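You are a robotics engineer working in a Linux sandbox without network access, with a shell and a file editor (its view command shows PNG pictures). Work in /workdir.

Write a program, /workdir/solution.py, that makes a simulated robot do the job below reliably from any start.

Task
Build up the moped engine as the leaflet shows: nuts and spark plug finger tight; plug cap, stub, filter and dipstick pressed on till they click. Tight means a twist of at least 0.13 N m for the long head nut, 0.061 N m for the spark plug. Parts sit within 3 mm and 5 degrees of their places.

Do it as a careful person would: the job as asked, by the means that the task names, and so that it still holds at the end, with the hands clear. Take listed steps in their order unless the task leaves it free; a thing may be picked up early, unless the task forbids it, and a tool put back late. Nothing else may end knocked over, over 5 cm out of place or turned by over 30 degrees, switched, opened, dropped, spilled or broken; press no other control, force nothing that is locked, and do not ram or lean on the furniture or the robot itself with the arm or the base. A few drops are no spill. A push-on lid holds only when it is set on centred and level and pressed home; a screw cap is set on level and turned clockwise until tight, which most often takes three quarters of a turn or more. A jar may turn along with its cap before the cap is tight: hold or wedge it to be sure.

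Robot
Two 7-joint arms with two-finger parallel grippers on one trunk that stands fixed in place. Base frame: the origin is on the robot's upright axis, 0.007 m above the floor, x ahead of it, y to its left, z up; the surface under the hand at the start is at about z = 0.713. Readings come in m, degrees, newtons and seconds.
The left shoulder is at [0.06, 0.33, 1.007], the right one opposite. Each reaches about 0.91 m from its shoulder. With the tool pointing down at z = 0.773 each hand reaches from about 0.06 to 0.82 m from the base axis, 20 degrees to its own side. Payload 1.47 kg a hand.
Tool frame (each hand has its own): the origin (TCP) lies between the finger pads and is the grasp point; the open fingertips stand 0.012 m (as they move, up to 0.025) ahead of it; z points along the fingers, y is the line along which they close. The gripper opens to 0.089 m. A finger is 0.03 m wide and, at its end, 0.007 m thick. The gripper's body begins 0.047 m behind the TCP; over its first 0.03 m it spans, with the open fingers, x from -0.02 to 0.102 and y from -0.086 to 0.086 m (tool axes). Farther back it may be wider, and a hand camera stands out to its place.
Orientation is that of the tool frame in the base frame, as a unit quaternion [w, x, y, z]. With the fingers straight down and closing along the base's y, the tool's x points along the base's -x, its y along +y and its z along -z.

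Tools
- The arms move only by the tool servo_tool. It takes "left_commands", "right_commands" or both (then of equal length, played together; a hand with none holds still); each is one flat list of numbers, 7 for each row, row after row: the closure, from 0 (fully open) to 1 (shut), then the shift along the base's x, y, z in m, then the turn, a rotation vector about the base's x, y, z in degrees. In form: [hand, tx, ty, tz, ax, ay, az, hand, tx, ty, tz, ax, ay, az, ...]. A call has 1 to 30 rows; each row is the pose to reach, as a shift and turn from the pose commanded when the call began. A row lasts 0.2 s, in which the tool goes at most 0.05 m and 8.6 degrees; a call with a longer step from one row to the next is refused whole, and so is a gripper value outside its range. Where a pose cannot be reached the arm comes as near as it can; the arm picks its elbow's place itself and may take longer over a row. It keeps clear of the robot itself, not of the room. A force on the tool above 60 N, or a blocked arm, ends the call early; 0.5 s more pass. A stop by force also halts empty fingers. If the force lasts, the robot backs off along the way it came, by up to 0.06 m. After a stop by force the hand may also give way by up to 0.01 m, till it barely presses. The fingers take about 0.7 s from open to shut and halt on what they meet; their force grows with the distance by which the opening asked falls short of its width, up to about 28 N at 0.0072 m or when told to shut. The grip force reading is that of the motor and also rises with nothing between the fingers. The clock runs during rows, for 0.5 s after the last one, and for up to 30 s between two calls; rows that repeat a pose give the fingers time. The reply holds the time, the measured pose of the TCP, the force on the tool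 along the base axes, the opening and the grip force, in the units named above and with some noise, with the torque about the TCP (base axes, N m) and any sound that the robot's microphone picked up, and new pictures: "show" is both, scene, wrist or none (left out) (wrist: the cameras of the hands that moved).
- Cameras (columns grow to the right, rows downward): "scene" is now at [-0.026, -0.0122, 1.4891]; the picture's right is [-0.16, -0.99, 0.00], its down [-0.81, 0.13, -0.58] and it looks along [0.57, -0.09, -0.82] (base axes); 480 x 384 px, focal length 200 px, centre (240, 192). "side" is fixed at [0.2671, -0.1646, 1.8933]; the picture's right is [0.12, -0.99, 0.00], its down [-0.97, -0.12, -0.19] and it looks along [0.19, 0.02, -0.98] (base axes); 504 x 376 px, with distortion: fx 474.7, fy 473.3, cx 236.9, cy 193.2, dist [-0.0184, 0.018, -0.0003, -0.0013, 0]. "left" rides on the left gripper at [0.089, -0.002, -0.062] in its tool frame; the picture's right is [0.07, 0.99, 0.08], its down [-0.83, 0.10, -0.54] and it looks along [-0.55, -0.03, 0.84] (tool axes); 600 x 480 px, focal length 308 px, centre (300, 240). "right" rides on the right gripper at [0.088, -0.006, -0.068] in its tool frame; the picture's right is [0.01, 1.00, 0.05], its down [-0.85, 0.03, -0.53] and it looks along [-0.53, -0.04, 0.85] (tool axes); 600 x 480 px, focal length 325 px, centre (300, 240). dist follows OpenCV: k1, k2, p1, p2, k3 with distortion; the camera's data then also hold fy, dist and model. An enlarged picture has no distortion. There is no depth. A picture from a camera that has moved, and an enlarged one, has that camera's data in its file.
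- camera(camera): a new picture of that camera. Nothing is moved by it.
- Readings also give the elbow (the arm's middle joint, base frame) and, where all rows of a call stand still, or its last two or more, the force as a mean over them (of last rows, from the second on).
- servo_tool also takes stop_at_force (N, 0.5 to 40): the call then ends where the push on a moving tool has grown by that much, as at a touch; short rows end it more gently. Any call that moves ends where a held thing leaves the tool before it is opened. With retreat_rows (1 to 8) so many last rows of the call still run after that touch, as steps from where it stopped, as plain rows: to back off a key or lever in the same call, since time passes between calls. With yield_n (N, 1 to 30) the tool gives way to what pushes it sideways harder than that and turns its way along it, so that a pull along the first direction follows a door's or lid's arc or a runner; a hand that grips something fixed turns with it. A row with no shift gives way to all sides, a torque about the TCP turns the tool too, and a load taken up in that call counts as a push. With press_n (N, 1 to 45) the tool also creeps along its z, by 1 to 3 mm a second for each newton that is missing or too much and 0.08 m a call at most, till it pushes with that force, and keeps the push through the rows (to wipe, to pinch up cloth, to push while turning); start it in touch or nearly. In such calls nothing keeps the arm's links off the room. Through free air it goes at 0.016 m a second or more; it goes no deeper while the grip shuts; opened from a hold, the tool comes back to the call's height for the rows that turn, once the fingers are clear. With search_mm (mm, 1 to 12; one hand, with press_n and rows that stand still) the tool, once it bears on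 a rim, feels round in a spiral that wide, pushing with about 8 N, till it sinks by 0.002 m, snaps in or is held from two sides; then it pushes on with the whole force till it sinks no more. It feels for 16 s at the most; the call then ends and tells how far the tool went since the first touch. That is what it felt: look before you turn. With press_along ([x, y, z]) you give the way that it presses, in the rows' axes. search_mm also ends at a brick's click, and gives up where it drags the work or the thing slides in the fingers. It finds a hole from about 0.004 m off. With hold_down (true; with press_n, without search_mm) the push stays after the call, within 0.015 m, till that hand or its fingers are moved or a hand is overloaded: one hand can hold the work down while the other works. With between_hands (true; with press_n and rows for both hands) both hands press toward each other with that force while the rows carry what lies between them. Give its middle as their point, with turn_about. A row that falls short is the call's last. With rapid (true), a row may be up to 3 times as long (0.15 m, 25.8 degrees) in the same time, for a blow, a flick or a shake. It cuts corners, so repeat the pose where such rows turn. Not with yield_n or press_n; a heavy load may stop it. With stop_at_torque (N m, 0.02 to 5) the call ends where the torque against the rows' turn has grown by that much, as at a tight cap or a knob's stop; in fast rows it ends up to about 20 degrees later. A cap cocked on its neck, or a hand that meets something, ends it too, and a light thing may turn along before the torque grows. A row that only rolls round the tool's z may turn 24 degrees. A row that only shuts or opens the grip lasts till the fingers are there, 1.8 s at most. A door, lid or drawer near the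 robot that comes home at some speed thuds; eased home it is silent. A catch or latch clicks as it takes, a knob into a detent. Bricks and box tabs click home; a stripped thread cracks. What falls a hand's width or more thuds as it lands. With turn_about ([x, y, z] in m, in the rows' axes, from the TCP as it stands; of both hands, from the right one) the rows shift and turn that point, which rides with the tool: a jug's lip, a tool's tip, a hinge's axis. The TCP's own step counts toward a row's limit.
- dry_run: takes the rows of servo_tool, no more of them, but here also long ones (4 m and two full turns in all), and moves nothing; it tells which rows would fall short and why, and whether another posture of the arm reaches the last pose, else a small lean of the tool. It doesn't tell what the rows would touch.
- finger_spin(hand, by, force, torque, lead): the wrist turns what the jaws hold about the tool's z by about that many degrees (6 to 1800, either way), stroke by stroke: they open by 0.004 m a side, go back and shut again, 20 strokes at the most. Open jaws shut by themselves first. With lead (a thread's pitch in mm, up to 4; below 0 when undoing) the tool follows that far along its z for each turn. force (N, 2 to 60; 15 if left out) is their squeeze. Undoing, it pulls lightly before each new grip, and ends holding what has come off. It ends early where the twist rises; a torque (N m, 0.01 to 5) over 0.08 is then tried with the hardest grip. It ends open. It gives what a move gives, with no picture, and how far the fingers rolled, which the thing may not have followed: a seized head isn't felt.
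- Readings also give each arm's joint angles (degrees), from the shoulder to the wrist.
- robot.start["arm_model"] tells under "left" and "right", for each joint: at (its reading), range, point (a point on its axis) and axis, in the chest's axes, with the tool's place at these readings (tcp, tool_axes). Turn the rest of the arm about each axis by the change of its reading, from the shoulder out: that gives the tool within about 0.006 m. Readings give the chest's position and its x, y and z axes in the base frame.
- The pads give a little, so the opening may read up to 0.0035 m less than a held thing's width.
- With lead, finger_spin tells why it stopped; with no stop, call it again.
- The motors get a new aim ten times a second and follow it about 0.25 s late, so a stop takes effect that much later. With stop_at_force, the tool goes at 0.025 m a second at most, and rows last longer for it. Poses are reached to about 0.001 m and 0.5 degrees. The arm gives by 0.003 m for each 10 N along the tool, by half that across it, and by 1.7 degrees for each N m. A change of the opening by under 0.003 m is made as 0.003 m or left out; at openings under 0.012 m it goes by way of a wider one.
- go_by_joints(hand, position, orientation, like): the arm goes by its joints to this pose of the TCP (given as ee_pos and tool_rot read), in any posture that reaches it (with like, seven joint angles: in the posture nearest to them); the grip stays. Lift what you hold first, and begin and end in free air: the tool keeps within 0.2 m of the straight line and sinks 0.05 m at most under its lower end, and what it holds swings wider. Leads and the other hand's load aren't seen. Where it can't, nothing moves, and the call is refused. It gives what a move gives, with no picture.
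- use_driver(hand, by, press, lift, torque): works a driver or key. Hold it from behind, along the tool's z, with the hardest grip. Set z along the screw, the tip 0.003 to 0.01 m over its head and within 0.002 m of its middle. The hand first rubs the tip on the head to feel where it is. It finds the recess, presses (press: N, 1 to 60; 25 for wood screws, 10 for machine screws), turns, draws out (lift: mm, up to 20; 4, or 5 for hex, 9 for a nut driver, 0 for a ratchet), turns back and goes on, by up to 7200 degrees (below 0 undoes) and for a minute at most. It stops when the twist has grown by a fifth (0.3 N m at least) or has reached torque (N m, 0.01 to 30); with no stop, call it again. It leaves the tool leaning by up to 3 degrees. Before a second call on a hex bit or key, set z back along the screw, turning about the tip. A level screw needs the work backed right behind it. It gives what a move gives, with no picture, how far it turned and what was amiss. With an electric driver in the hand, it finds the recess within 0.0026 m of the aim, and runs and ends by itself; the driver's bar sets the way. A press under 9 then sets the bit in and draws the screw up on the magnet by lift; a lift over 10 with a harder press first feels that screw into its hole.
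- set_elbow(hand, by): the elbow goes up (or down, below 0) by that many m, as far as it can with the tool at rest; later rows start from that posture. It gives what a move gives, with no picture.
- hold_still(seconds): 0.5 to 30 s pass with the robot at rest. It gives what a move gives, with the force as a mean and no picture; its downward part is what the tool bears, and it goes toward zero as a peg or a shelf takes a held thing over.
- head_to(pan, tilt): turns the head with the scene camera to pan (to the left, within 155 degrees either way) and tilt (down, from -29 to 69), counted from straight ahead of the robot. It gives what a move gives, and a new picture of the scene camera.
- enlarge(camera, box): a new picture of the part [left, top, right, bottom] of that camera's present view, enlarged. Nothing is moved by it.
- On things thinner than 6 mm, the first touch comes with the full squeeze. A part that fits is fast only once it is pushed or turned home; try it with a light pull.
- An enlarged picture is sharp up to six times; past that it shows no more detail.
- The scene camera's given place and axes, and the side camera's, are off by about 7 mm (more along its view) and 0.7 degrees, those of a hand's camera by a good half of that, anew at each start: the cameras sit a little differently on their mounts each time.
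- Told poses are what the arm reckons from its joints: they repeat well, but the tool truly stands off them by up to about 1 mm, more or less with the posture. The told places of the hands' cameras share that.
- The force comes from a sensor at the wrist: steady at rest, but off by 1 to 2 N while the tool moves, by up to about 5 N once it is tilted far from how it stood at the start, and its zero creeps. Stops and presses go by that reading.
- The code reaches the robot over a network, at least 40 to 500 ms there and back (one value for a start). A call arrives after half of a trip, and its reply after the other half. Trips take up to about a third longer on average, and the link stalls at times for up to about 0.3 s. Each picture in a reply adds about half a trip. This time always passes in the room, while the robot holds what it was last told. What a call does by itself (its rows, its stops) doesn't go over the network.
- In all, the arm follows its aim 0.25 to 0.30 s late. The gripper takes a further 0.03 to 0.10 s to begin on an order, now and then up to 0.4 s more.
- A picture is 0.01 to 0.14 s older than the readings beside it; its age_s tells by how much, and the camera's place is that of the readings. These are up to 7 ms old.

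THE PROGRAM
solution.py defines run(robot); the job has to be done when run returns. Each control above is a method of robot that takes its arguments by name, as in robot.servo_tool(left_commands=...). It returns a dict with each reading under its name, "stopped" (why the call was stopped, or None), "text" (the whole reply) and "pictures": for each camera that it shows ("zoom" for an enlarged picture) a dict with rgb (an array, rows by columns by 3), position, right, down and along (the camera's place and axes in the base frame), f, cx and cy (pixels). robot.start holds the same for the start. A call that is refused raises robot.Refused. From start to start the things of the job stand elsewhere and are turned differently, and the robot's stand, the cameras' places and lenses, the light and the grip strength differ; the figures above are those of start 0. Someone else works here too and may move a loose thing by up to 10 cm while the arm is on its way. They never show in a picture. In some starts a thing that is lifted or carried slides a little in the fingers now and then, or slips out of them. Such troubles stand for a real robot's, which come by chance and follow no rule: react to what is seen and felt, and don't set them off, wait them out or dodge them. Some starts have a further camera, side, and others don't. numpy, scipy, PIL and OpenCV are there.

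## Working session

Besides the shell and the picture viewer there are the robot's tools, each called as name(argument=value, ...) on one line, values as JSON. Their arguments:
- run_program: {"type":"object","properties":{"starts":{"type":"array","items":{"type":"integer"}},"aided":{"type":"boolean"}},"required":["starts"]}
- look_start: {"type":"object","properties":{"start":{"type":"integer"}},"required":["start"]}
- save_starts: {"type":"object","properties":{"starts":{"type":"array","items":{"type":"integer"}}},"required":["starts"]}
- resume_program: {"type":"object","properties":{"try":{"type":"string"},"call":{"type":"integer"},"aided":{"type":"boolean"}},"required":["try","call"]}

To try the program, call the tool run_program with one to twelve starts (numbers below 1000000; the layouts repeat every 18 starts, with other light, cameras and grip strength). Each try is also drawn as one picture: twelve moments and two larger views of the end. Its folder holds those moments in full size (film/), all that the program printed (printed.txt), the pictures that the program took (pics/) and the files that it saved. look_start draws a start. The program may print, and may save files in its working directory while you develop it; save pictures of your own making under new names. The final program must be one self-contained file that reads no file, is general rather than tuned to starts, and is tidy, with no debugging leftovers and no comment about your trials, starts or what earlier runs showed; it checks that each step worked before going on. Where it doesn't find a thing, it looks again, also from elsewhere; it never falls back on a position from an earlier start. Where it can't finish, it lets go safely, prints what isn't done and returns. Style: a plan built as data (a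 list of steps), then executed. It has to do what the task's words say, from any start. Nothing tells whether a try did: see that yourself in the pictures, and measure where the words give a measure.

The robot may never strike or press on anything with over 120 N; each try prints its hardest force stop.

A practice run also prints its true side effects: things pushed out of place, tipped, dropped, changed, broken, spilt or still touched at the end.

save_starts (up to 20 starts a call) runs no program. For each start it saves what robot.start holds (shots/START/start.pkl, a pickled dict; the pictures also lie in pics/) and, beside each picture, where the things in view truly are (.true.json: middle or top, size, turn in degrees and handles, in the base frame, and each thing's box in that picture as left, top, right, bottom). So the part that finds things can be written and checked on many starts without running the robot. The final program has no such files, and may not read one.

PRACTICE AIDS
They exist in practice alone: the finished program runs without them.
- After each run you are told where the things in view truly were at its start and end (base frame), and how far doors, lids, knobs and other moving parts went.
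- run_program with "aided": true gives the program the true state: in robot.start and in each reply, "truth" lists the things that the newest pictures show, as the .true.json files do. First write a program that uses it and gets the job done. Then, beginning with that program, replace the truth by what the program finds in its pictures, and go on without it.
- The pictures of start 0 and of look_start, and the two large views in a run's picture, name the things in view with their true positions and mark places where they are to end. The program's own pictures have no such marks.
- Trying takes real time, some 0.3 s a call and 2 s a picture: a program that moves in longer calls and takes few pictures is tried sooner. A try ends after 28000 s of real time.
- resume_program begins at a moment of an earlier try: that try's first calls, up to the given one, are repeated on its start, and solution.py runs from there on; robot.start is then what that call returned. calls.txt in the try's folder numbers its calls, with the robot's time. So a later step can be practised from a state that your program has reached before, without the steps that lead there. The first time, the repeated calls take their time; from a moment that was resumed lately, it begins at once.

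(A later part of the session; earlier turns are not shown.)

```bash
cd /workdir && cat src/70_arm.py src/80_plan.py
```

```text
# ---------------------------------------------------------------- moving an arm

OPENING, SQUEEZE = 9 * MM, 12 * MM
FULL_PUSH = 45
LET_SLIP = "left the tool"
CHANCE = np.random.default_rng(0)


class Slipped(Trouble):
    """What the hand held has left it."""


class Refusal(Trouble):
    """The robot would not do as it was asked."""


def between(A, B, share):
    """The pose that far along the straight way from A to B."""
    change = Rotation.from_rotvec(share * turn_between(A, B), degrees=True).as_matrix()
    return pose(change @ A[:3, :3], A[:3, 3] + share * (B - A)[:3, 3])


def shortest_path(nodes, is_free):
    """The postures that lead from the first node to the second along free edges, if there are any."""
    lengths = abs(nodes[:, None] - nodes).max(2) + 0.2 * norm(nodes[:, None] - nodes, axis=2) + 40
    free, path = set(), [0]
    while path[-1] != 1:
        a, b = path[-1], dijkstra(lengths, indices=1, return_predecessors=True)[1][path[-1]]
        if b < 0:
            return []
        if (a, b) in free or is_free(np.linspace(nodes[a], nodes[b], int(lengths[a, b] / 5))):
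            free.add((a, b))
            path.append(b)
        else:
            lengths[a, b] = lengths[b, a] = np.inf
            path = [0]
    return list(nodes[path[1:]])


def closure(gap):
    return float(np.clip(1 - gap / FULL_GAP, 0, 1))


class Arm:
    """One arm with its hand and camera: what it last read, and the ways to move it."""

    def __init__(self, robot, bench, name):
        self.robot, self.bench, self.name, self.side = robot, bench, name, 1 if name == "left" else -1
        start = robot.start
        self.chain = Chain(start["arm_model"][name], pose(np.transpose(start["chest axes"]), start["chest position"]))
        self.read(start)
        self.lens = start["pictures"][name]
        self.mounts, self.fix = [inv(self.tool) @ told_pose(self.lens)], np.eye(4)
        self.eye = tuple(self.mounts[0][:3, 3])
        self.aim, self.closure, self.parked = self.tool, closure(self.gap), self.bulk()
        self.held = self.grip = self.held_width = self.other = self.ground = None

    def read(self, reply):
        self.joints, self.force, self.torque, self.gap, (w, x, y, z), position = (
            np.array(reply[f"{self.name}_{key}"])[()]
            for key in ("joint angles", "wrist_force", "torque", "finger_gap", "tool_rot", "ee_pos"))
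        self.force = np.array(reply.get(f"{self.name}_mean force", self.force))
        self.tool = pose(Rotation.from_quat([x, y, z, w]).as_matrix(), position)
        for sound in re.findall("click|snap|pop", str(reply.get("heard"))):
            self.bench.clicked = sound != "pop"

    def call(self, control, aim=None, **arguments):
        """Runs a control and tells why it stopped early, if it did. Keeps track of the aim and of what is held."""
        try:
            reply = getattr(self.robot, control)(**arguments)
        except self.robot.Refused as refusal:
            raise Refusal(f"the {self.name} arm refused: {refusal}")
        self.read(reply)
        stopped = reply["stopped"] or ""
        if LET_SLIP in stopped:
            self.read(self.robot.hold_still(seconds=0.5))
        arrived = aim is not None and not stopped and norm((aim - self.tool)[:3, 3]) < 2 * MM
        self.aim = between(aim, self.tool, 0.4) if arrived else self.tool
        if self.held:
            self.held.pose = self.tool @ self.grip
            if self.gap < self.held_width - 5 * MM:
                part, self.held = self.held, None
                part.pose = raised(part.pose, self.bench.height - part.bottom)
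                raise Slipped(f"the {part.kind.name} slipped out")
        return stopped

    # ---- looking

    @property
    def mount(self):
        """The camera's told pose in the tool frame."""
        mounts = np.array(self.mounts)
        return pose(Rotation.from_matrix(mounts[:, :3, :3]).mean().as_matrix(), mounts[:, :3, 3].mean(0))

    def adjust(self, views, correction):
        """Corrects the camera's pose, for these views and all later ones."""
        self.fix = self.fix @ correction
        for view in views:
            view.camera = view.camera @ correction

    def look(self, points=None):
        """A view from where the hand is: the whole picture, or as much of it as shows the points."""
        if points is None:
            picture = self.robot.camera(camera=self.name)["pictures"][self.name]
        else:
            whole = View(self.lens, self.tool @ self.mount @ self.fix)
            pixels = whole.project(points)
            half = whole.size * np.clip((np.ptp(pixels, axis=0) / whole.size).max(), 0.2, 1) / 2
            middle = ((pixels.min(0) + pixels.max(0)) / 2).clip(half, whole.size - half)
            box = np.r_[middle - half, middle + half].round(2).tolist()
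            picture = self.robot.enlarge(camera=self.name, box=box)["pictures"]["zoom"]
        self.mounts.append(inv(self.tool) @ told_pose(picture))
        self.tool = told_pose(picture) @ inv(self.mount)
        fingers = Thing(finger_shape(self.gap), self.tool)
        return View(picture, told_pose(picture) @ self.fix, [fingers], None if points is None else self.ground)

    # ---- room to move

    def hand(self, gap, part=None, grip=None):
        """The hand, with a part in it, as balls in the tool frame."""
        group = hand_balls(round(gap, 4), self.eye)
        if part is None:
            return group
        load = balls(part.shape.corners.min(0) / MM, part.shape.corners.max(0) / MM + 8 * Z, 4)
        return np.r_[group, carried(grip[None], load)[0]]

    def bulk(self):
        """The arm with its hand, as it stands, as a few balls."""
        return np.r_[self.chain.links(self.joints[None])[0, :, :4], [[*apply(self.tool, -0.07 * Z), 0.11]]]

    def link_crowding(self, joints):
        """How near the arm's links come to the room and to the other, parked arm, for each link in each posture."""
        links, others = self.chain.links(joints), self.other.parked
        gaps = norm(links[:, :, None, :3] - others[:, :3], axis=3) - others[:, 3] - links[:, :, None, 3]
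        return np.maximum(self.bench.crowding(links, [self.held]), 1 - gaps.min(2) / 0.15)

    def postures(self, ways):
        """For each way, a list of tool poses, the easiest joint angles to begin it in, and how hard it is then."""
        ways = np.array(ways)
        index, first = self.chain.postures(ways[:, 0])
        joints, hardness = first, np.zeros(len(index))
        for k in range(ways.shape[1] if len(index) else 0):
            joints, reached = self.chain.solve(ways[index, k], joints)
            hardness = np.max([hardness, self.chain.strain(joints), self.link_crowding(joints).max(1), ~reached], 0)
        cost = np.where(hardness < 0.8, hardness ** 2, np.inf)
        cost += abs(first[:, 2]) / 500 + abs(first[:, 4]) / 1000 + abs(first - self.joints).max(1, initial=0) / 1500
        chosen, costs = np.zeros((len(ways), 7)), np.full(len(ways), np.inf)
        order = np.argsort(-cost)
        chosen[index[order]], costs[index[order]] = first[order], cost[order]
        return chosen, costs

    def costs(self, ways, gap, but=()):
        """How awkward each of the ways is for the hand, so far open, and for the arm; infinite if impossible."""
        ways, hand = np.array(ways), self.hand(gap)
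        costs, live = np.zeros(len(ways)), np.arange(len(ways))
        for poses in ways.transpose(1, 0, 2, 3)[::-1]:
            costs[live] = np.maximum(costs[live], self.bench.crowding(carried(poses[live], hand), but).max(1))
            live = live[costs[live] < 0.85]
        total = np.full(len(ways), np.inf)
        if len(live):
            total[live] = costs[live] ** 2 + self.postures(ways[live])[1]
        return total

    def lifted(self, joints):
        """Postures with the hand higher than in this one, and nearer to the shoulder where it has to be."""
        T = self.chain.forward(joints[None])[0][0]
        inward = unit((self.chain.shoulder - T[:3, 3]) * (1, 1, 0))
        found = []
        for rise in (0.06, 0.16, max(0.22, self.bench.height + 0.4 - T[2, 3])):
            targets = np.array([shift(rise * Z + by * inward) @ T for by in (0, 0.04, 0.1, 0.18, -0.08)])
            options, reached = self.chain.solve(targets, np.tile(joints, (len(targets), 1)), swivel=0)
            found += list(options[reached & (self.chain.strain(options) < 0.75)][:1])
        return found

    def route(self, goal):
        """Postures that lead to the goal through free air, with as much room as can be had."""
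        hand = self.hand(self.gap, self.held, self.grip).copy()
        hand[:, 4] = 50 * MM

        def crowding(joints):
            poses = self.chain.forward(joints)[0]
            return np.c_[self.link_crowding(joints), self.bench.crowding(carried(poses, hand), [self.held]).max(1)]

        ends = np.array([self.joints, goal])
        near, far = map(self.lifted, ends)
        nodes = [*ends, *near, *far]
        for one, other in itertools.permutations(near[-1:] + far[-1:], 2):
            nodes += [np.r_[one[:4], other[4:]], np.r_[other[0], one[1:]]]
        for end, swing in itertools.product(ends, (*ends[:, 0], 25, 50)):
            nodes.append(np.r_[swing, -30, 0, 115, end[4:]])
        at_ends = crowding(ends)
        for tolerable in (0.5, 0.6, 0.7) if at_ends[1].max() < 0.97 else ():
            allowed = np.maximum(at_ends.max(0) + 0.02, tolerable)
            path = shortest_path(np.array(nodes), lambda steps: (crowding(steps) <= allowed).all())
            if path:
                return path
            for end in ends:
                beside = end + CHANCE.normal(0, 15, (80, 7))
                beside = beside[self.chain.strain(beside) < 0.75]
                nodes += list(beside[np.argsort(crowding(beside).max(1) + crowding((beside + end) / 2).max(1))[:5]])
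        raise Trouble(f"the {self.name} arm has no free way")

    # ---- moves

    def swing(self, goal, splits=4):
        """Goes to a posture by the joints; in halves if that is refused or the tool would stray far on the way."""
        poses = self.chain.forward(np.linspace(self.joints, goal, 15))[0]
        places = poses[:, :3, 3]
        if (norm(places - np.linspace(places[0], places[-1], 15), axis=1).max() < 0.16
                and places[:, 2].min() > places[[0, -1], 2].min() - 0.035):
            x, y, z, w = Rotation.from_matrix(poses[-1, :3, :3]).as_quat().tolist()
            with suppress(Refusal):
                stopped = self.call("go_by_joints", poses[-1], hand=self.name, position=places[-1].tolist(),
                                    orientation=[w, x, y, z], like=goal.tolist())
                if LET_SLIP not in stopped:
                    return self.check(stopped)
        if not splits:
            raise Trouble(f"the {self.name} arm found no way")
        self.swing((self.joints + goal) / 2, splits - 1)
        self.swing(goal, splits - 1)

    def travel(self, *way):
        """Goes through free air to the first of these poses, in a posture that suits the later ones too."""
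        (goal,), (cost,) = self.postures([way])
        if np.isinf(cost):
            raise Trouble(f"the place is out of the {self.name} arm's reach")
        for joints in self.route(goal):
            self.swing(joints)

    def park(self):
        spot = shift(0.24, 0.32 * self.side, 1.15) @ turn(Z, 180) @ DOWN
        if norm(spot - self.tool) > 0.05:
            self.travel(spot)
        self.parked = self.bulk()

    def check(self, stopped):
        if stopped:
            raise Trouble(f"the {self.name} arm {stopped}")

    def servo(self, poses, **options):
        rows = [[self.closure, *(T - self.aim)[:3, 3], *turn_between(self.aim, T)] for T in poses]
        options[f"{self.name}_commands"] = np.ravel(rows).round(5).tolist()
        return self.call("servo_tool", poses[-1], **options)

    def straight(self, goal, speed, **options):
        """Goes straight to a pose, and on past a stop for a lost thing if nothing has been lost."""
        for _ in range(3):
            rows = max(norm((goal - self.aim)[:3, 3]) / (0.2 * speed), norm(turn_between(self.aim, goal)) / 7, 1)
            shares = np.linspace(0, 1, min(int(np.ceil(rows)), 30) + 1)[1:]
            stopped = self.servo([between(self.aim, goal, share) for share in shares], **options)
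            if LET_SLIP not in stopped:
                break
        return stopped

    def move(self, goal):
        self.check(self.straight(goal, 0.025, stop_at_force=15))

    def feel(self, goal, force=4, speed=0.025):
        """Goes straight toward a pose, and tells whether something was in the way."""
        return bool(self.straight(goal, speed, stop_at_force=force))

    def bear_down(self, force, rows, aside=0, **options):
        """Creeps downward, after a step aside, till the hand pushes with that force. Past a full push, the rows sink."""
        sink = max(force - FULL_PUSH, 0) * 0.2 * MM * Z
        return self.servo([shift(aside - k * sink) @ self.aim for k in range(rows)], press_n=min(force, FULL_PUSH),
                          press_along=[0, 0, -1], **options)

    def push_till_click(self, most):
        """Pushes down harder and harder, and eases off. The aim leads by as much as the arm gives sideways."""
        start, lead, before = self.tool, 0, 10
        for force in (10, 15, 20, 26, 33, most, 3):
            if force < before or not self.bench.clicked:
                astray = apply(self.tool - start, fingertip(self.gap) * Z) * (1, 1, 0)
                aside = (lead - astray) * force / before - lead
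                lead, before = 0 if self.bear_down(force, 9, aside, yield_n=4) else lead + aside, force
                print("   bore", force, (apply(self.tool - start, fingertip(0) * Z) / MM).round(1), self.force.round())  #D

    def shove(self, home):
        """Pushes down toward a pose, as hard as it takes, and eases off. Tells whether the hand has got there."""
        self.feel(raised(home, -4 * MM), 6, 0.012)
        for force in (12, 20, 28, 36, 45, 45):
            if (self.tool - home)[2, 3] > 1.5 * MM:
                self.bear_down(force, 15, yield_n=2)
                print("  shoved", force, ((self.tool - home)[:3, 3] / MM).round(1))  #D
        self.bear_down(3, 12, yield_n=2)
        print("  eased", ((self.tool - home)[:3, 3] / MM).round(1))  #D
        return abs((self.tool - home)[2, 3]) < 2.8 * MM

    def set_gap(self, gap):
        self.closure = closure(gap)
        self.straight(self.aim, 1)

    def take(self, part):
        self.held, self.grip, self.held_width = part, inv(self.tool) @ part.pose, self.gap

    def release(self):
        self.held = None
        self.set_gap(self.held_width + OPENING)


# ---------------------------------------------------------------- the plan (mm in the engine's frame)

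# How a part is held: at which heights, how wide it is there, how far the fingertips reach past that,
# how far the hand may lean, how hard it may push (N), and how far it is turned from the part's sides (degrees).
Hold = namedtuple("Hold", "heights width depth lean push skew", defaults=[8, 0])

# A part is slid down the studs by level fingers, so far open along the engine and across it.
Slide = namedtuple("Slide", "gaps")

# A part is pushed down the studs by the fingertips, that far apart, on its top, which lies at that height.
Push = namedtuple("Push", "height gap")

# A part is screwed with the fingertips at that height on it, on a thread of that pitch, up to that twist (N m).
Screw = namedtuple("Screw", "height pitch torque")

# A part is pressed on its top, which lies at that height, till it clicks.
Press = namedtuple("Press", "height")

# seat: where the part ends; mouth: the height at which it meets what it goes onto;
# loose: how far above its seat it is guided well enough to be let go; fasten: what is done to it then.
Step = namedtuple("Step", "kind hold seat mouth loose fasten", defaults=[None])

PLAN = [
    Step(BASE_GASKET, Hold([0.75], 58, 5, 30), (0, 0, DECK), STUD_TOP, 60, Slide((52, 56.5))),
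    Step(BARREL, Hold([58], 60, 8, 30, 16), (0, 0, 101.5), STUD_TOP, 2, Push(66, 44)),
    Step(HEAD_GASKET, Hold([0.75], 58, 4, 20), (0, 0, 167.5), STUD_TOP, 9, Push(1.5, 44)),
    Step(HEAD, Hold([14], 60, 7, 30), (0, 0, 169), STUD_TOP, 2, Push(22, 20)),
    *(Step(WASHER, Hold([2], 15.3, 3, 10), (*stud, 191), STUD_TOP, 12) for stud in STUDS),
    *(Step(NUT, Hold([16, 20], 15, 7, 55), (*stud, 195), STUD_TOP, 8, Screw(11, 1, 0.2)) for stud in STUDS),
    Step(PLUG, Hold([48, 54], 12, 7, 55), (0, 0, 179), 191, 7, Screw(46, 1.25, 0.12)),
    Step(CAP, Hold([18, 24], 20.4, 9, 55), (0, 0, 228), 238, 4, Press(44)),
    Step(STUB, Hold([16], 36, 4, 30), (*INTAKE, 80.4), CASE_TOP, 4, Press(29)),
    Step(DIPSTICK, Hold([40, 46], 21.2, 8, 55), (*OIL_HOLE, 60), CASE_TOP, 10, Press(49)),
    Step(FILTER, Hold([34], 43.8, 9, 30), (*INTAKE, 99.8), 109.4, 4, Press(46)),
]

# Tool poses from which the left hand surveys the table, as x, y, z, yaw and lean; the right hand mirrors them.
SURVEY = [(0.36, 0.42, 1.05, 180, 35), (0.6, 0.42, 1.05, 180, 35), (0.66, 0.12, 1.08, 180, 38),
          (0.38, 0.1, 1.05, 180, 28), (0.5, 0.2, 1.05, 100, 10), (0.45, 0.24, 1.08, 20, 5),
          (0.5, 0.22, 1.05, 260, 0), (0.58, 0.03, 1.08, 230, 20)]
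```

```bash
cd /workdir && sed -n 1,310p src/90_job.py
```

```text
# ---------------------------------------------------------------- doing the job

def hand_pose(yaw, lean):
    """Fingers down, then leaning with the camera on the upper side if the lean is positive."""
    return turn(Z, yaw) @ turn(Y, lean) @ DOWN


def grasp_pose(lean, width, depth):
    """The tool pose with the origin amid the pads, whose lowest corner is then that far below it."""
    slope, side = np.tan(np.radians(abs(lean))) + 1e-9, np.copysign(1, lean)
    chord = -depth * slope, min(depth / slope, 2 * HALF_FINGER * np.hypot(1, slope) - depth * slope)
    corner = side * np.mean(chord), 0, -depth
    return shift(corner) @ hand_pose(0, lean) @ shift(side * HALF_FINGER, 0, -fingertip(width))


def awkwardness(grasp, part):
    """Grows as the hand leans, both where it takes the part and where it will hold it upright."""
    return (angle(grasp[:3, 2], -part.pose[:3, 2]) ** 2 + angle(grasp[:3, 2], -Z) ** 2 / 2) / 80 ** 2


def pick_way(grasp):
    return [grasp @ shift(-by * Z) for by in (0.06, 0.025, 0.003)] + [raised(grasp, 0.004)]


class Job:
    def __init__(self, robot):
        self.robot, self.bench = robot, Bench()
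        self.arms = right, left = [Arm(robot, self.bench, name) for name in ("right", "left")]
        right.other, left.other = left, right
        self.last, self.setbacks, self.rest, self.searched = right, 0, None, []

    def easiest(self, costs):
        """The index of the least cost. After a setback it is a fairly low one, so that the next try differs."""
        costs = costs + min(0.15 * self.setbacks, 0.5) * CHANCE.random(np.shape(costs))
        if not np.isfinite(costs).any():
            raise Trouble("there is no room for a hand")
        return np.unravel_index(costs.argmin(), costs.shape)

    def turn_to(self, arm):
        arm.other.park()
        self.last = arm
        return arm

    def go(self, ways, gap, but=(), extra=0):
        """Takes a hand, so far open, to the start of the easiest of the ways. Returns its arm and the way's number."""
        which, k = self.easiest([arm.costs(ways, gap, but) + extra for arm in self.arms])
        arm = self.turn_to(self.arms[which])
        arm.travel(*ways[k])
        arm.set_gap(gap)
        return arm, k

    # ---- finding the parts

    def overview(self):
        picture = self.robot.head_to(pan=0, tilt=52)["pictures"]["scene"]
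        return View(picture, told_pose(picture))

    def sweep(self, arm):
        """Views of the table from all round that arm's side; after a setback, from somewhat different places."""
        views, scatter = [], CHANCE.normal(0, (0.03, 0.03, 0, 15, 3), np.shape(SURVEY))
        self.turn_to(arm).set_gap(FULL_GAP)
        for x, y, z, yaw, lean in SURVEY + scatter * (self.setbacks > 0):
            options = [[shift(x, arm.side * (y - by), z) @ hand_pose(arm.side * yaw, lean)] for by in (0, 0.07, 0.14)]
            costs = arm.costs(options, FULL_GAP) + (0, 0.1, 0.2)
            if np.isfinite(costs.min()):
                arm.travel(*options[costs.argmin()])
                views.append(arm.look())
        arm.park()
        return views

    def feel_engine(self):
        """How much higher than it was seen the crankcase's top is felt to be."""
        spot = apply(self.bench.engine.pose, np.multiply((*BARE_CASE, CASE_TOP), self.bench.size)) + fingertip(0) * Z
        ways = [[shift(spot + by * Z) @ hand_pose(yaw, 0) for by in (0.05, 0.009)] for yaw in range(0, 360, 30)]
        arm, k = self.go(ways, 0)
        arm.move(ways[k][1])
        touched = arm.feel(raised(ways[k][1], -0.018), 3, 0.004)
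        error = arm.tool[2, 3] - spot[2]
        print("  felt engine", round(error / MM, 1))  #D
        arm.move(ways[k][0])
        if not touched:
            raise Trouble("the engine is not where it seemed to be")
        return error

    def survey(self):
        """Finds the table, the engine and the kit, and trues up the hand cameras on the way."""
        bench, spots = self.bench, []
        bench.find_table(self.overview())
        bench.keep_above(220)
        for arm in self.arms:
            arm.park()
        overview = self.overview()
        bench.find_table(overview)
        sweeps = {arm: self.sweep(arm) for arm in self.arms}
        for arm, own in sweeps.items():
            correction, seen = calibrate(own)
            arm.adjust(own, correction)
            spots += list(seen)
        views = sum(sweeps.values(), [])
        bench.find_engine(views, np.array(spots))
        bench.find_leaflet(overview, views)
        bench.keep_above(75)
        bench.lift(self.feel_engine())
        for arm, own in sweeps.items():
            print("  camera off", round(bench.height_error(own) / MM, 1))  #D
            arm.adjust(own, shift(bench.height_error(own) * Z))
            arm.ground = np.median([bench.ground(view) for view in own], 0)
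        bench.find_table(overview, views)
        bench.find_kit(views)
        bench.unexplored = []

    def view_of(self, part):
        """Takes a hand to where its camera sees the part from close by."""
        poses = [shift(part.middle) @ hand_pose(yaw, lean) @ shift(-0.02, 0, -distance)
                 for distance in (0.13, 0.22) for lean in (20, 0, 40) for yaw in range(0, 360, 30)]
        return self.view_from(poses, np.repeat([0, 0.1, 0.1, 0.2, 0.3, 0.3], 12), part)

    def view_from(self, poses, costs, part):
        """A view of the part from the easiest of the tool poses from which nothing hides it."""
        points = apply(part.pose, part.shape.corners[::5])
        hidden = [np.any([t.hides(points, apply(T, self.last.eye), -MM) for t in self.bench.things(part)], 0).mean()
                  for T in poses]
        arm = self.go([[T] for T in poses], 0.06, extra=costs + 3 * np.array(hidden))[0]
        return arm.look(part.middle + grid(*[part.shape.radius + 0.01] * 2))

    def inspect(self, part):
        """Looks at a part from close by, from two sides if in doubt, and corrects its pose. Tells if it is there."""
        bench, kind, views, level = self.bench, part.kind, [self.view_of(part)], part.bottom - self.bench.height
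        rests = [resting(part.shape, part.pose, level)]
        fit = bench.recognise(kind, part.middle, views, rests, 8 * MM, bench.fixtures, (3, 3, 0, 0, 0, 8))
        note("locate", part, fit, views)  #D
        if fit.score < 0.55 or self.setbacks or self.searched:
            beside = [self.last.tool @ shift(by * Y) for by in (-0.08, 0.08, -0.04, 0.04)]
            views.append(self.view_from(beside, (0, 0, 0.5, 0.5), part))
            rests += [resting(part.shape, turn(Y, tilt), z) for tilt in sorted({tilt for tilt, _ in kind.rests})
                      for z in np.unique(np.maximum(level + np.arange(-10, 11, 5) * MM, 0))]
            fit = bench.recognise(kind, part.middle, views, rests, 15 * MM, bench.fixtures, (3, 3, 2, 4, 4, 8))
            note("again", part, fit, views)  #D
            print("  lies", round(angle(fit.pose[:3, 2], Z), 1), round((Thing(part.shape, fit.pose).bottom - bench.height) / MM, 1))  #D
        part.pose = fit.pose
        if part.bottom < bench.height + 2 * MM:
            part.pose = raised(part.pose, bench.height - part.bottom)
        return fit.score > 0.56 - 0.012 * self.setbacks

    def look_round(self, arm):
        """Whole views from above where the hand is."""
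        views, place = [], np.r_[arm.tool[:2, 3], self.bench.height]
        for lean in (35, 10, -5):
            options = [[shift(place) @ hand_pose(yaw, lean) @ shift(-0.3 * Z)] for yaw in range(0, 360, 30)]
            with suppress(Trouble):
                views.append(self.go(options, FULL_GAP)[0].look())
        return views

    def leads(self, kind):
        """What may be a loose part of that kind: one that is known, then what views from near and far suggest."""
        def promise(fit):
            return fit.score * 0.6 ** sum(norm(fit.pose[:3, 3] - place) < 0.015 for place in self.searched)

        bench = self.bench
        yield from [part for part in bench.all_of(kind) if part not in bench.mounted][:1]
        for look in (lambda: self.look_round(self.last), lambda: sum(map(self.sweep, self.arms), [])):
            views, trusted = look(), bench.fixtures if self.setbacks % 3 == 2 else bench.things()
            fits = bench.find(kind, views, 2, trusted) if views else []
            print("  leads", [(round(f.score, 2), f.pose[:3, 3].round(3)) for f in fits[:3]])  #D
            for fit in sorted((fit for fit in fits if fit.score > 0.2), key=promise, reverse=True)[:3]:
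                self.searched.append(fit.pose[:3, 3])
                bench.parts.append(Thing(bench.shape(kind), fit.pose, kind))
                yield bench.parts[-1]

    def locate(self, kind):
        """A loose part of that kind, just seen from close by."""
        for part in self.leads(kind):
            try:
                is_there = self.inspect(part)
            finally:
                self.bench.parts.remove(part)
            if is_there:
                self.bench.confirm(part)
                return part
        raise Trouble(f"no {kind.name} is to be seen")

    # ---- taking and putting

    def seat(self, step):
        return self.bench.engine.pose @ shift(np.multiply(step.seat, self.bench.size))

    def height(self, part, step):
        """How far the part is above its seat, in mm of the nominal size."""
        return (part.pose - self.seat(step))[2, 3] / self.bench.size

    def seat_way(self, step, tool):
        """The way to a tool pose that holds the part in its seat; it begins where the camera sees past the part."""
        size = self.bench.size
        clear, loose = (step.mouth - step.seat[2]) * size, step.loose * size
        away = unit(np.maximum(tool[:3, :3] @ (-0.85, 0, -0.53), (-1, -1, 0)))
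        way = [raised(tool, by) for by in (clear + 0.025, clear, (clear + loose) / 2, loose)]
        return [shift(0.075 * away) @ way[0], *way] if step.hold.width > 50 else way

    def grasps(self, part, hold):
        """Families of tool poses that grip the part where it rests; those of one family hold it alike."""
        size, floor, frame, stands = self.bench.size, self.bench.height, np.eye(4), part.tilt < 25
        if stands:
            frame, families = pose(part.pose[:3, :3]), [range(0, 360, part.kind.period or 15)]
        else:
            families = heading(part.pose[:, 2 if part.tilt < 150 else 0]) + np.array([[0], [180]])
        ends = (0, -26, 26) if part.is_flat and part.bottom < floor + 8 * MM else (0,)
        leans = [lean for lean in (0, 10, 20, 30, 42, 54, -10, -20, -30) if abs(lean) <= hold.lean or not stands]
        for z, lean in itertools.product(hold.heights, leans):
            point = apply(part.pose, z * size * Z)
            depth = hold.depth * size if part.is_flat else min(hold.depth * size, point[2] - floor - 0.5 * MM)
            grasps = [shift(x * size * X) @ grasp_pose(lean, hold.width * size, depth) for x in ends]
            if not stands and lean > 25 and point[2] > floor + 13 * MM:
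                grasps.append(hand_pose(0, lean) @ shift((4 * MM - fingertip(hold.width * size)) * Z))
            for yaws, grasp in itertools.product(families, grasps):
                yield [shift(point) @ frame @ turn(Z, yaw + hold.skew) @ grasp for yaw in yaws]

    def choose(self, part, hold, places, way, extra):
        """The easiest way to take the part to one of the places: its cost, the arm, the grasp and the place."""
        width, families = hold.width * self.bench.size, np.array(list(self.grasps(part, hold)))
        grasps, options = families.reshape(-1, 4, 4), [(np.finfo(float).max, None, None, None)]
        for arm in self.arms:
            picks = arm.costs([pick_way(grasp) for grasp in grasps], width + OPENING, [part])
            picks[self.bench.crowding(carried(grasps, arm.hand(width)), [part]).max(1) > 1.35] = np.inf
            for family, pick in zip(families, picks.reshape(len(families), -1)):
                if np.isfinite(pick.min()):
                    grasp = family[self.easiest(pick)[0]]
                    put = arm.costs([way(tool) for tool in places @ inv(part.pose) @ grasp], width + OPENING, [part])
                    options.append((extra(grasp) + pick.min() + put.min(), arm, grasp, places[put.argmin()]))
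        return options[self.easiest([option[0] for option in options])[0]]

    def pick(self, arm, part, grasp, hold):
        bench, width = self.bench, hold.width * self.bench.size
        self.turn_to(arm).set_gap(width + OPENING)
        arm.travel(*pick_way(grasp))
        views, screens = [arm.look(part.middle + grid(*[part.shape.radius + 0.005] * 2))], bench.fixtures
        fit = search(part.shape, [part.pose], grid(4 * MM, 0.5 * MM), views, 0.5 * MM, screens, 200)[0]
        fit = refine(part.shape, fit.pose, views, (2, 2, 0.2, 0, 0, 5), 1.5 * MM, screens)
        note("hover", part, fit, views)  #D
        if fit.score < 0.38:
            raise Trouble(f"the {part.kind.name} has been moved")
        grasp, part.pose = fit.pose @ inv(part.pose) @ grasp, fit.pose
        arm.move(grasp @ shift(-0.03 * Z))
        if not arm.feel(raised(grasp, 3 * MM)):
            reach = (fingertip(width + OPENING) - fingertip(width)) * grasp[2, 2]
            low = Thing(finger_shape(width), grasp).bottom - bench.height
            if arm.feel(raised(grasp, -reach - 3 * MM if 0 < low < MM else 0), 3, 0.008):
                arm.move(raised(arm.tool, reach + 0.5 * MM))
            arm.set_gap(0 if hold.skew else width - SQUEEZE)
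            print("  gripped", round(arm.gap / bench.size, 1), ((arm.tool - grasp)[:3, 3] / MM).round(1))  #D
            if (3 * MM if hold.skew else width - 4 * MM) < arm.gap < width + 4 * MM:
                self.rest = part.pose
                arm.take(part)
                arm.grip[1, 3] -= apply(arm.grip, hold.heights[0] * bench.size * Z)[1]
                on_engine = part.bottom > bench.height + 0.05
                if not arm.feel(raised(arm.tool, 0.03 + on_engine * max(bench.engine.top - part.bottom, 0)), 20):
                    return
            arm.held = None
            arm.set_gap(width + OPENING)
        arm.move(grasp @ shift(-0.06 * Z))
        raise Trouble(f"the fingers did not get the {part.kind.name}")

    def measure_grip(self, arm):
        """Sees how the part sits in the fingers, and tells whether it has slid."""
        part, axes = arm.held, arm.tool[:3, :3]
        view = arm.look(part.middle + grid(*[0.7 * part.shape.radius + 5 * MM] * 2, (X, Y, Z)))
        screens, pads = self.bench.fixtures, apply(arm.tool, (fingertip(arm.gap) - 5 * MM) * Z)

        def fit_within(tilts, reach):
            poses = [about(pads, turn(axes[:, 1], by)) @ part.pose for by in tilts]
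            rough = search(part.shape, poses, grid(reach, 0.8 * MM, axes.T[::2]), [view], 0.4 * MM, screens, 200)[0]
            return refine(part.shape, rough.pose, [view], (1, 0.3, 1, 1, 3, 1), 1.5 * MM, screens, axes)

        fits = [fit_within([0], 0), fit_within([0], 4 * MM), fit_within(range(-21, 22, 3), 10 * MM)]
        fit = fits[np.argmax([fit.score - doubt for fit, doubt in zip(fits, (0, 0.03, 0.07))])]
        note("grip", part, fit, [view], arm.tool)  #D
        if fit.score < 0.35:
            return False
        moved = norm(apply(fit.pose - part.pose, part.shape.corners), axis=1).max()
        arm.grip, part.pose = inv(arm.tool) @ fit.pose, fit.pose
        return moved > 2.5 * MM

    def put_down(self, arm, places):
        """Sets the held part down at the easiest of the places."""
        part = arm.held
        self.measure_grip(arm)
        ways = [pick_way(raised(place, by) @ inv(arm.grip)) for by in (2 * MM, 10 * MM) for place in places]
        k, = self.easiest(arm.costs(ways, arm.gap + OPENING, [part]) + np.repeat([0, 1], len(places)))
        place = places[k % len(places)]
        arm.travel(raised(ways[k][-1], 0.04), ways[k][-1])
        self.measure_grip(arm)
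        arm.feel(raised(place, -5 * MM) @ inv(arm.grip), speed=0.015)
        arm.release()
        part.pose = place
        arm.move(raised(arm.tool, 0.05))

    def makeshift_holds(self, part, hold):
        """Holds at the part's middle, from all sides, that will do to get it out of a corner."""
        for skew in (0, 90, 30, -30, 60, -60):
            hold = hold._replace(heights=[part.shape.middle[2] / self.bench.size], lean=55, skew=skew)
            closing = next(self.grasps(part, hold))[0][:3, 1]
            width = np.ptp(apply(part.pose, part.shape.corners) @ closing)
            if width + OPENING < FULL_GAP:
                yield hold._replace(width=width / self.bench.size)

    def handy_places(self, part, step, seats):
        """Bare places on the table from which the part, resting as it does, is easy to take to its seat."""
        gap, places = step.hold.width * self.bench.size + OPENING, self.bench.free_places(part, part.pose)
        grasps = [family[0] for family in self.grasps(part, step.hold)]
        handy = inv(part.pose) @ min(grasps, key=lambda grasp: awkwardness(grasp, part))
        onward = np.min([arm.costs([pick_way(T) for T in places @ handy], gap, [part])
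```

```bash
cd /workdir && sed -n 311,600p src/90_job.py
```

```text
                         + arm.costs([self.seat_way(step, T) for T in seats @ handy], gap, [part]).min()
                         for arm in self.arms], 0)
        return places[np.argsort(onward)[:12]]

    def set_aside(self, part, step, seats):
        """Moves a part that lies awkwardly to a handier place; one that has tumbled is turned toward upright."""
        if part.tilt < step.hold.lean + 45:
            choices = [self.handy_places(part, step, seats)]
        else:
            tilts = sorted({side * tilt for tilt, _ in [*part.kind.rests, (45, 0)] for side in (1, -1)}, key=abs)
            choices = [self.bench.free_places(part, turn(Y, tilt))[:36] for tilt in tilts]
        for places, hold in itertools.product(choices, (step.hold, *self.makeshift_holds(part, step.hold))):
            cost, arm, grasp, _ = self.choose(part, hold, places, pick_way, lambda g: angle(g[:3, 2], -Z) / 200)
            if arm:
                print("  aside", round(angle(places[0][:3, 2], Z)), hold.skew, round(cost, 2), arm.name, round(angle(grasp[:3, 2], -Z)))  #D
                self.pick(arm, part, grasp, hold)
                return self.put_down(arm, places)
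        raise Trouble(f"there is no room to grip the {part.kind.name}")

    def drag_to_edge(self, part):
        """Drags a gasket that lies too flat to be gripped, with a fingertip on each side of its bore."""
        gap, (lanes, costs) = 44 * self.bench.size, self.bench.lanes(part)
        over = part.top - self.bench.height + 4 * MM
        ways = [raised(lane @ hand_pose(yaw, 0), fingertip(gap) + over) for lane in lanes for yaw in range(0, 360, 90)]
        arm, k = self.go([[raised(way[0], 0.05), *way] for way in ways], gap, [part], np.repeat(costs, 4))
        print("  drag", costs[k // 4].round(2), ways[k][::2, :2, 3].round(3).tolist())  #D
        arm.feel(raised(ways[k][0], -over - 2 * MM), speed=0.012)
        for goal in ways[k][1:]:
            arm.check(arm.straight(raised(goal, (arm.aim - goal)[2, 3]), 0.04, press_n=5))
            print("  dragged", ((raised(arm.tool, over) - goal)[:3, 3] / MM).round(1), arm.force.round())  #D
        part.pose = lanes[k // 4][-1]
        arm.move(raised(arm.tool, 0.05))

    def insert(self, arm, step, turned):
        """Brings the held part over its seat, feels it onto what guides it, slides it down and lets go."""
        bench, part = self.bench, arm.held
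        clear, bench.clicked = step.mouth - step.seat[2], False

        def tool(height=0):
            return raised(self.seat(step) @ turned @ inv(arm.grip), height * bench.size)

        def report(tag):  #D
            print("  " + tag, ((part.pose - self.seat(step))[:3, 3] / bench.size).round(1))  #D
        def lower():
            heights = np.arange(step.loose, -4, -0.5)
            hand = np.r_[arm.hand(arm.gap), arm.hand(arm.gap + OPENING)]
            free = bench.crowding(carried(np.array([tool(h) for h in heights]), hand), [part]).max(1) < 0.85
            lowest = heights[max(np.cumprod(free).sum() - 1, 0)]
            arm.move(tool(clear + 20))
            touched = arm.feel(tool(clear + 3)) or arm.feel(tool(lowest), speed=0.012)
            touched = touched or self.height(part, step) > lowest + 1
            report(f"low {lowest} felt")  #D
            if self.measure_grip(arm) and self.height(part, step) > clear - 15:
                return False
            if touched and clear - 4 < self.height(part, step) < clear + 3.5:
                arm.bear_down(8, 2, search_mm=3)
                report("searched")  #D
            elif touched and step.loose < self.height(part, step) < clear:
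                arm.bear_down(step.hold.push, 10, yield_n=2)
                report("pushed")  #D
            astray = norm((part.pose - self.seat(step))[:2, 3])
            return self.height(part, step) < clear - 3 and astray < 4 * MM

        arm.travel(*self.seat_way(step, tool()))
        for attempt in range(4):
            self.measure_grip(arm)
            bench.sight_engine(arm.look(apply(self.seat(step), grid(0.05, 0.05) + clear * bench.size * Z)), arm.name)
            with suppress(Slipped):
                if not lower():
                    arm.move(raised(arm.tool, (clear + 20 - self.height(part, step)) * bench.size))
                    arm.move(self.seat_way(step, tool())[0])
                    continue
            arm.release()
            part.pose = arm.tool @ arm.grip
            arm.move(raised(arm.tool, (clear + 30 - self.height(part, step)) * bench.size))
            return
        raise Trouble(f"the {part.kind.name} does not go on")

    def bring(self, step):
        """Finds the part and leaves it on what guides it to its seat."""
        turns = np.array([turn(Z, by) for by in range(0, 360, 180 if step.kind.period == 180 else 15)])
        seats = self.seat(step) @ turns
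        for tolerable in (0.6 if step.hold.width < 50 and self.setbacks % 3 == 2 else 1.3, 2, 3, 3, 3):
            part = self.locate(step.kind)
            cost, arm, grasp, seat = self.choose(part, step.hold, seats, lambda tool: self.seat_way(step, tool),
                                                 lambda g: 1.5 * awkwardness(g, part))
            print("  plan", arm and (round(cost, 2), arm.name, round(angle(grasp[:3, 2], -Z)), round(angle(grasp[:3, 2], -part.pose[:3, 2]))))  #D
            if cost < tolerable:
                self.pick(arm, part, grasp, step.hold)
                self.insert(arm, step, inv(self.seat(step)) @ seat)
                return part
            if part.is_flat:
                self.drag_to_edge(part)
            else:
                self.set_aside(part, step, seats)
        raise Trouble(f"the {step.kind.name} cannot be taken to its seat")

    # ---- fastening

    def find_on_seat(self, arm, part, step):
        """Sees where on the way down to its seat the part is."""
        bench = self.bench
        view = arm.look(apply(self.seat(step), part.shape.middle + grid(0.05, 0.05) + step.loose / 3 * bench.size * Z))
        bench.sight_engine(view, arm.name)
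        seat, screens = self.seat(step), bench.fixtures
        poses = [seat @ turn(Z, by) for by in (range(0, 60, 6) if part.kind.period == 60 else [0])]
        heights = np.arange(-4, step.mouth - step.seat[2], 0.5)[:, None, None] * bench.size * Z
        offsets = heights + grid(1.2 * MM, 0.4 * MM, [unit(np.cross(seat[:3, 3] - view.eye, Z))])
        fit = search(part.shape, poses, offsets.reshape(-1, 3), [view], 0.6 * MM, screens, 200)[0]
        fit = refine(part.shape, fit.pose, [view], (0.1, 0.1, 2, 0.5, 0.5, 3), 1.5 * MM, screens)
        if part.kind is WASHER:
            fit = bench.by_colour(part.kind, fit, [view], screens)
        note("after", Thing(part.shape, seat, part.kind), fit, [view], screens=screens)  #D
        if fit.score < 0.27:
            raise Trouble(f"the {part.kind.name} is not on its seat")
        part.pose = fit.pose

    def come_over(self, part, step, height, gap, leans=(0, 15, -15, 30), depth=0.1):
        """Takes a hand over the part. Returns its arm, and the pose with the fingertips that deep past that height."""
        size, options = self.bench.size, list(itertools.product(range(0, 360, 30), leans, (0.035, 0.012)))
        clear = max(step.mouth - step.seat[2], part.shape.corners[:, 2].max() / size) * size - height * size

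        def tool(yaw, lean, by=0):
            tips = raised(self.seat(step), (self.height(part, step) + height) * size + by)
            return tips @ turn(Z, yaw) @ grasp_pose(lean, gap, depth * size)

        ways = [[tool(yaw, lean, by) for by in (clear + room, 0.004)] for yaw, lean, room in options]
        arm, k = self.go(ways, gap, [part], [abs(lean) / 20 - 20 * room for _, lean, room in options])
        self.find_on_seat(arm, part, step)
        return arm, tool(*options[k][:2])

    def slide(self, part, step):
        """Pushes a gasket down the studs with the edges of both fingers, which are level if there is room."""
        size, gaps = self.bench.size, np.tile(step.fasten.gaps, 4) * self.bench.size

        def way(k):
            lean, past_middle = (90, 14 * MM) if k < 4 else (78, 2 * MM)
            down = (self.seat(step) @ shift(1.5 * size * Z) @ hand_pose(90 * k, lean)
                    @ shift(HALF_FINGER, 0, past_middle - fingertip(gaps[k])))
            return [raised(down, 0.055) @ shift(-0.06 * Z), *(raised(down, by) for by in (0.055, 0.025, 0.002))]

        arm, k = self.go([way(k) for k in range(8)], 0.066, [part], np.repeat([0, 1], 4))
        self.bench.sight_engine(arm.look(), arm.name)
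        home = not arm.feel(way(k)[1])
        if home:
            self.bench.sight_engine(arm.look(), arm.name)
            arm.set_gap(gaps[k])
            home = arm.shove(raised(way(k)[-1], -0.002))
            arm.feel(raised(arm.tool, 0.008), 20)
            arm.set_gap(0.066)
            arm.move(way(k)[1])
        arm.move(way(k)[0])
        if not home:
            raise Trouble(f"the {part.kind.name} sticks")

    def push(self, part, step):
        arm, tool = self.come_over(part, step, step.fasten.height, step.fasten.gap * self.bench.size)
        above = arm.tool
        home = arm.shove(raised(tool, -self.height(part, step) * self.bench.size))
        arm.move(above)
        if not home:
            raise Trouble(f"the {part.kind.name} sticks")

    def screw(self, part, step):
        gap = step.hold.width * self.bench.size + OPENING
        arm, tool = self.come_over(part, step, step.fasten.height, gap, leans=[0])
        above = arm.tool
        arm.move(raised(tool, 0.025))
        stopped = "in the way" if arm.feel(tool) else ""
        for _ in range(4):
            stopped = stopped or arm.call("finger_spin", hand=arm.name, by=1800, lead=step.fasten.pitch,
                                          torque=step.fasten.torque)
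        print("  spun", ((arm.tool - tool)[:3, 3] / MM).round(1))  #D
        arm.set_gap(gap)
        arm.move(raised(arm.tool, (above - arm.tool)[2, 3]))
        if "torque asked for" not in stopped:
            raise Trouble(f"the {part.kind.name} is not tight")

    def press(self, part, step):
        """Presses a part home. If it makes no click, it is tried with a pull and then pressed once more."""
        if not self.clicks_home(part, step, FULL_PUSH):
            fast = self.holds_fast(part, step)
            if not self.clicks_home(part, step, FULL_PUSH + 8) and not fast:
                raise Trouble(f"the {part.kind.name} has not clicked")

    def clicks_home(self, part, step, most):
        """Pushes on a part's top, with up to that force, and tells whether it has been heard to click."""
        arm, tool = self.come_over(part, step, step.fasten.height, 0)
        above = arm.tool
        arm.move(raised(tool, 8 * MM))
        arm.feel(raised(tool, -10 * MM), speed=0.008)
        print("  touched", ((arm.tool - tool)[:3, 3] / MM).round(1), round(angle(tool[:3, 2], -Z)))  #D
        arm.push_till_click(most)
        arm.move(raised(arm.tool, (above - arm.tool)[2, 3]))
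        return self.bench.clicked

    def holds_fast(self, part, step):
        """Tries a part with a pull, and sets it straight if it comes along."""
        width = step.hold.width * self.bench.size
        arm, tool = self.come_over(part, step, step.hold.heights[0], width + OPENING, depth=step.hold.depth)
        above = arm.tool
        arm.feel(tool)
        arm.set_gap(width - SQUEEZE)
        arm.straight(raised(tool, 6 * MM), 0.005)
        fast = (arm.tool - tool)[2, 3] < 2 * MM
        print("  pulled", fast, ((arm.tool - tool)[:3, 3] / MM).round(1))  #D
        arm.straight(tool, 0.01)
        arm.set_gap(width + OPENING)
        arm.move(above)
        return fast

    def finish(self, part, step):
        """Fastens the part and makes sure that it is home. What will not slide is left for the next part to push."""
        fasten = {Slide: self.slide, Push: self.push, Screw: self.screw, Press: self.press}.get(type(step.fasten))
        for tries_left in (3, 2, 1, 0):
            left_to_next = fasten == self.slide and not tries_left
            try:
                if fasten and not left_to_next:
                    fasten(part, step)
                elif tries_left < 3:
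                    self.view_of(part)
                self.find_on_seat(self.last, part, step)
                tolerance = 4.2 - 0.5 * tries_left if fasten == self.screw else 6
                if abs(self.height(part, step)) > tolerance and not left_to_next:
                    raise Trouble(f"the {part.kind.name} is not home")
                part.pose = shift(self.seat(step)[:3, 3]) @ turn(Z, heading(part.pose[:, 0]))
                return self.bench.mounted.append(part)
            except Trouble as trouble:
                if not tries_left:
                    raise
                self.setback(trouble)

    # ---- the steps

    def setback(self, trouble):
        """Counts a trouble, and takes an empty hand off what it may touch."""
        print(f"Setback: {trouble}.")
        self.setbacks += 1
        arm = self.last
        if not arm.held and self.bench.crowding(carried(arm.tool[None], arm.hand(arm.gap))).max() > 0:
            with suppress(Trouble):
                arm.set_gap(arm.gap + 4 * MM)
                arm.straight(raised(arm.tool, 0.06), 0.025)

    def let_go(self):
        """Sets down what a hand may hold: on the bare table if it gets there, else on what is below it."""
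        for arm in self.arms:
            if arm.held:
                with suppress(Trouble):
                    self.put_down(arm, self.bench.free_places(arm.held, self.rest))
            if arm.held:
                with suppress(Trouble):
                    above = arm.tool
                    arm.feel(raised(above, self.bench.height - arm.held.bottom))
                    arm.release()
                    arm.move(above)

    def fit(self, step):
        self.finish(self.bring(step), step)

    def persist(self, action, *arguments):
        """Tries an action till it works or has met too many setbacks."""
        self.setbacks, self.searched = 0, []
        while True:
            try:
                return action(*arguments)
            except Trouble as trouble:
                self.setback(trouble)
                self.let_go()
                if self.setbacks >= 14:
                    raise


def run(robot):
    job, steps = Job(robot), list(PLAN)
    try:
        job.persist(job.survey)
        while steps:
            job.persist(job.fit, steps[0])
            steps.pop(0)
        print("The engine is built up.")
    except Trouble as trouble:
        print(f"Stopped: {trouble}. Not done: {', '.join(step.kind.name for step in steps)}.")
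    for arm in (job.last, job.last.other):
        with suppress(Trouble):
            arm.park()
```

```bash
cd /workdir && cat dev/tip.py dev/m_drop.py dev/build.py dev/m_first.py dev/m_x.py dev/mkstate.py; cat tmp/ed.py; cat dev/sum.sh
```

```text
exec(open('/workdir/dev/sv.py').read())
sys.path.insert(0,'/workdir/dev'); from sheet import sheet
def views_after(run,job,first):
    V=[]
    for f in sorted(glob.glob(f'/workdir/runs/{run}/pics/*.json'),key=lambda f:int(os.path.basename(f).split('_')[0])):
        n=int(os.path.basename(f).split('_')[0])
        if n<first or 'scene' in f or 'side' in f: continue
        p=pic(f); 
        if 'zoom' in f: a=job.arms['left' in str(p.get('camera',p.get('of','left')))]
        else: a=job.arms['left' in os.path.basename(f)]
        v=View(p,told_pose(p)@a.fix,[Thing(finger_shape(0.06 if 'zoom' in f else FULL_GAP),told_pose(p)@inv(a.mount))],a.ground if 'zoom' in f else None); v.name=os.path.basename(f)[:-5]; V.append(v)
    return V
CASES={'barrel':('040_start111','042_start111',141,[0.307,0.509,0.745],76),'head':('040_start109','042_start109',241,[0.486,0.294,0.746],121),'barrel2':('047_start111','042_start111',141,[0.428,0.491,0.745],7)}
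def run(robot):
    job = begin(robot); rng = np.random.default_rng(int(robot.start['left_ee_pos'][0] * 1e4)); pick = Job.pick; done = set()
    def dropping(self, arm, part, grasp, hold):
        pick(self, arm, part, grasp, hold); k = len(self.bench.mounted)
        if k not in done:
            done.add(k); by = np.r_[rng.normal(0, 0.012, 2), rng.uniform(0, 0.11)]
            arm.straight(shift(by) @ arm.tool, 0.15); arm.release(); print('  DROPPED', (by / MM).round(), part.middle.round(3))
            raise Slipped('dropped')
    Job.pick = dropping
    for k, step in enumerate(PLAN):
        if type(step.fasten) is Screw and k != 12: step = step._replace(fasten=None, seat=(*step.seat[:2], step.seat[2] + 6), loose=2)
        print(f"STEP {k} {step.kind.name} call {DEV['n']} t {DEV['t']} real {time.time() - DEV['t0']:.0f}", flush=True)
        job.setbacks = 0
        try:
            while job.setbacks < 4:
                try: job.finish(job.bring(step), step); break
                except Trouble as ex: job.setback(ex); job.let_go()
            else:
                print('TROUBLE gave up'); job.bench.mounted.append(Thing(job.bench.shape(WASHER), job.bench.engine.pose @ shift(0.03 * Z), WASHER))
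        except Exception: print('CRASH', traceback.format_exc()); return
        save_state(job, k + 1)
"""build.py [main.py [state.pkl]]; without arguments: the clean final file"""
import sys,glob,zlib,base64,pickle
s=''.join(open(f).read() for f in sorted(glob.glob('/workdir/src/*.py')))
if len(sys.argv)>1:
    st=None
    if len(sys.argv)>2:
        raw=open(sys.argv[2],'rb').read(); st=base64.b64encode(zlib.compress(raw)).decode(); print('call',pickle.loads(raw)['n'])
    s+=f'\nSTATE = {st!r}\n'+open('/workdir/dev/harness.py').read()+open(sys.argv[1]).read()
else:
    s=''.join(l for l in s.splitlines(True) if not l.rstrip().endswith('#D'))
    for k,l in enumerate(s.splitlines()):
        if len(l)>120: print('long',k+1,l)
    print(len(s.splitlines()),'lines',len(s),'bytes')
compile(s,'solution.py','exec'); open('/workdir/solution.py','w').write(s)
def run(robot):
    job = begin(robot); steps(job)
def tr(tag):
    T = {t['name']: t for t in DEV.get('truth') or []}
    for n in ('spark plug cap',):
        if n in T: print('      TRUE', tag, T[n]['centre'], T[n]['tilt'])
def run(robot):
    job = begin(robot); b = job.bench; step = PLAN[13]
    job.last = min(job.arms, key=lambda a: norm(a.tool[:2, 3] - b.engine.pose[:2, 3])); job.last.closure = closure(job.last.gap)
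    part = b.all_of(CAP)[0]; part.pose = raised(job.seat(step), 0.002)
    f = Job.find_on_seat
    def spy(*a):
        try: f(*a)
        finally: tr('seen')
    Job.find_on_seat = spy
    print(job.finish(part, step))
    job.view_of(part); tr('end')
"""mkstate.py RUN k call: a state with the first k steps mounted"""
import sys; A=sys.argv[1:]
exec(open('/workdir/dev/off.py').read())
job=off_job(A[0],0); b=job.bench
for step in PLAN[:int(A[1])]:
    loose=[p for p in b.all_of(step.kind) if p not in b.mounted]
    p=loose[0] if loose else Thing(b.shape(step.kind),np.eye(4),step.kind)
    if not loose: b.parts.append(p)
    p.pose=job.seat(step); b.mounted.append(p)
DEV['n']=int(A[2]); save_state(job,'x')
import re
def sub(f,a,b,n=1):
    p='/workdir/src/'+f; s=open(p).read(); assert s.count(a)>=1,(f,a); assert n==0 or s.count(a)==n,(f,a,s.count(a)); open(p,'w').write(s.replace(a,b))
def cut(f,a,b,new):
    p='/workdir/src/'+f; s=open(p).read(); i=s.index(a); j=s.index(b,i) if b else len(s); open(p,'w').write(s[:i]+new+s[j:])
#!/bin/bash
# sum.sh NNN: setbacks per step
for d in /workdir/runs/$1_*; do echo -n "${d##*start}: "; grep -E "^STEP|^Setback|^TROUBLE|^CRASH|^DONE|aside|drag " $d/log.txt | sed -E 's/^STEP ([0-9]+).*/\1/; s/Setback: (the )?/!/; s/ +aside.*/aside/; s/ +drag .*/drag/' | uniq -c | sed -E 's/^ +1 //; s/^ +([0-9]+) /\1x/' | tr '\n' ' ' | sed -E 's/([0-9]+ )+([0-9]+ )/\2/g'; echo; done
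```

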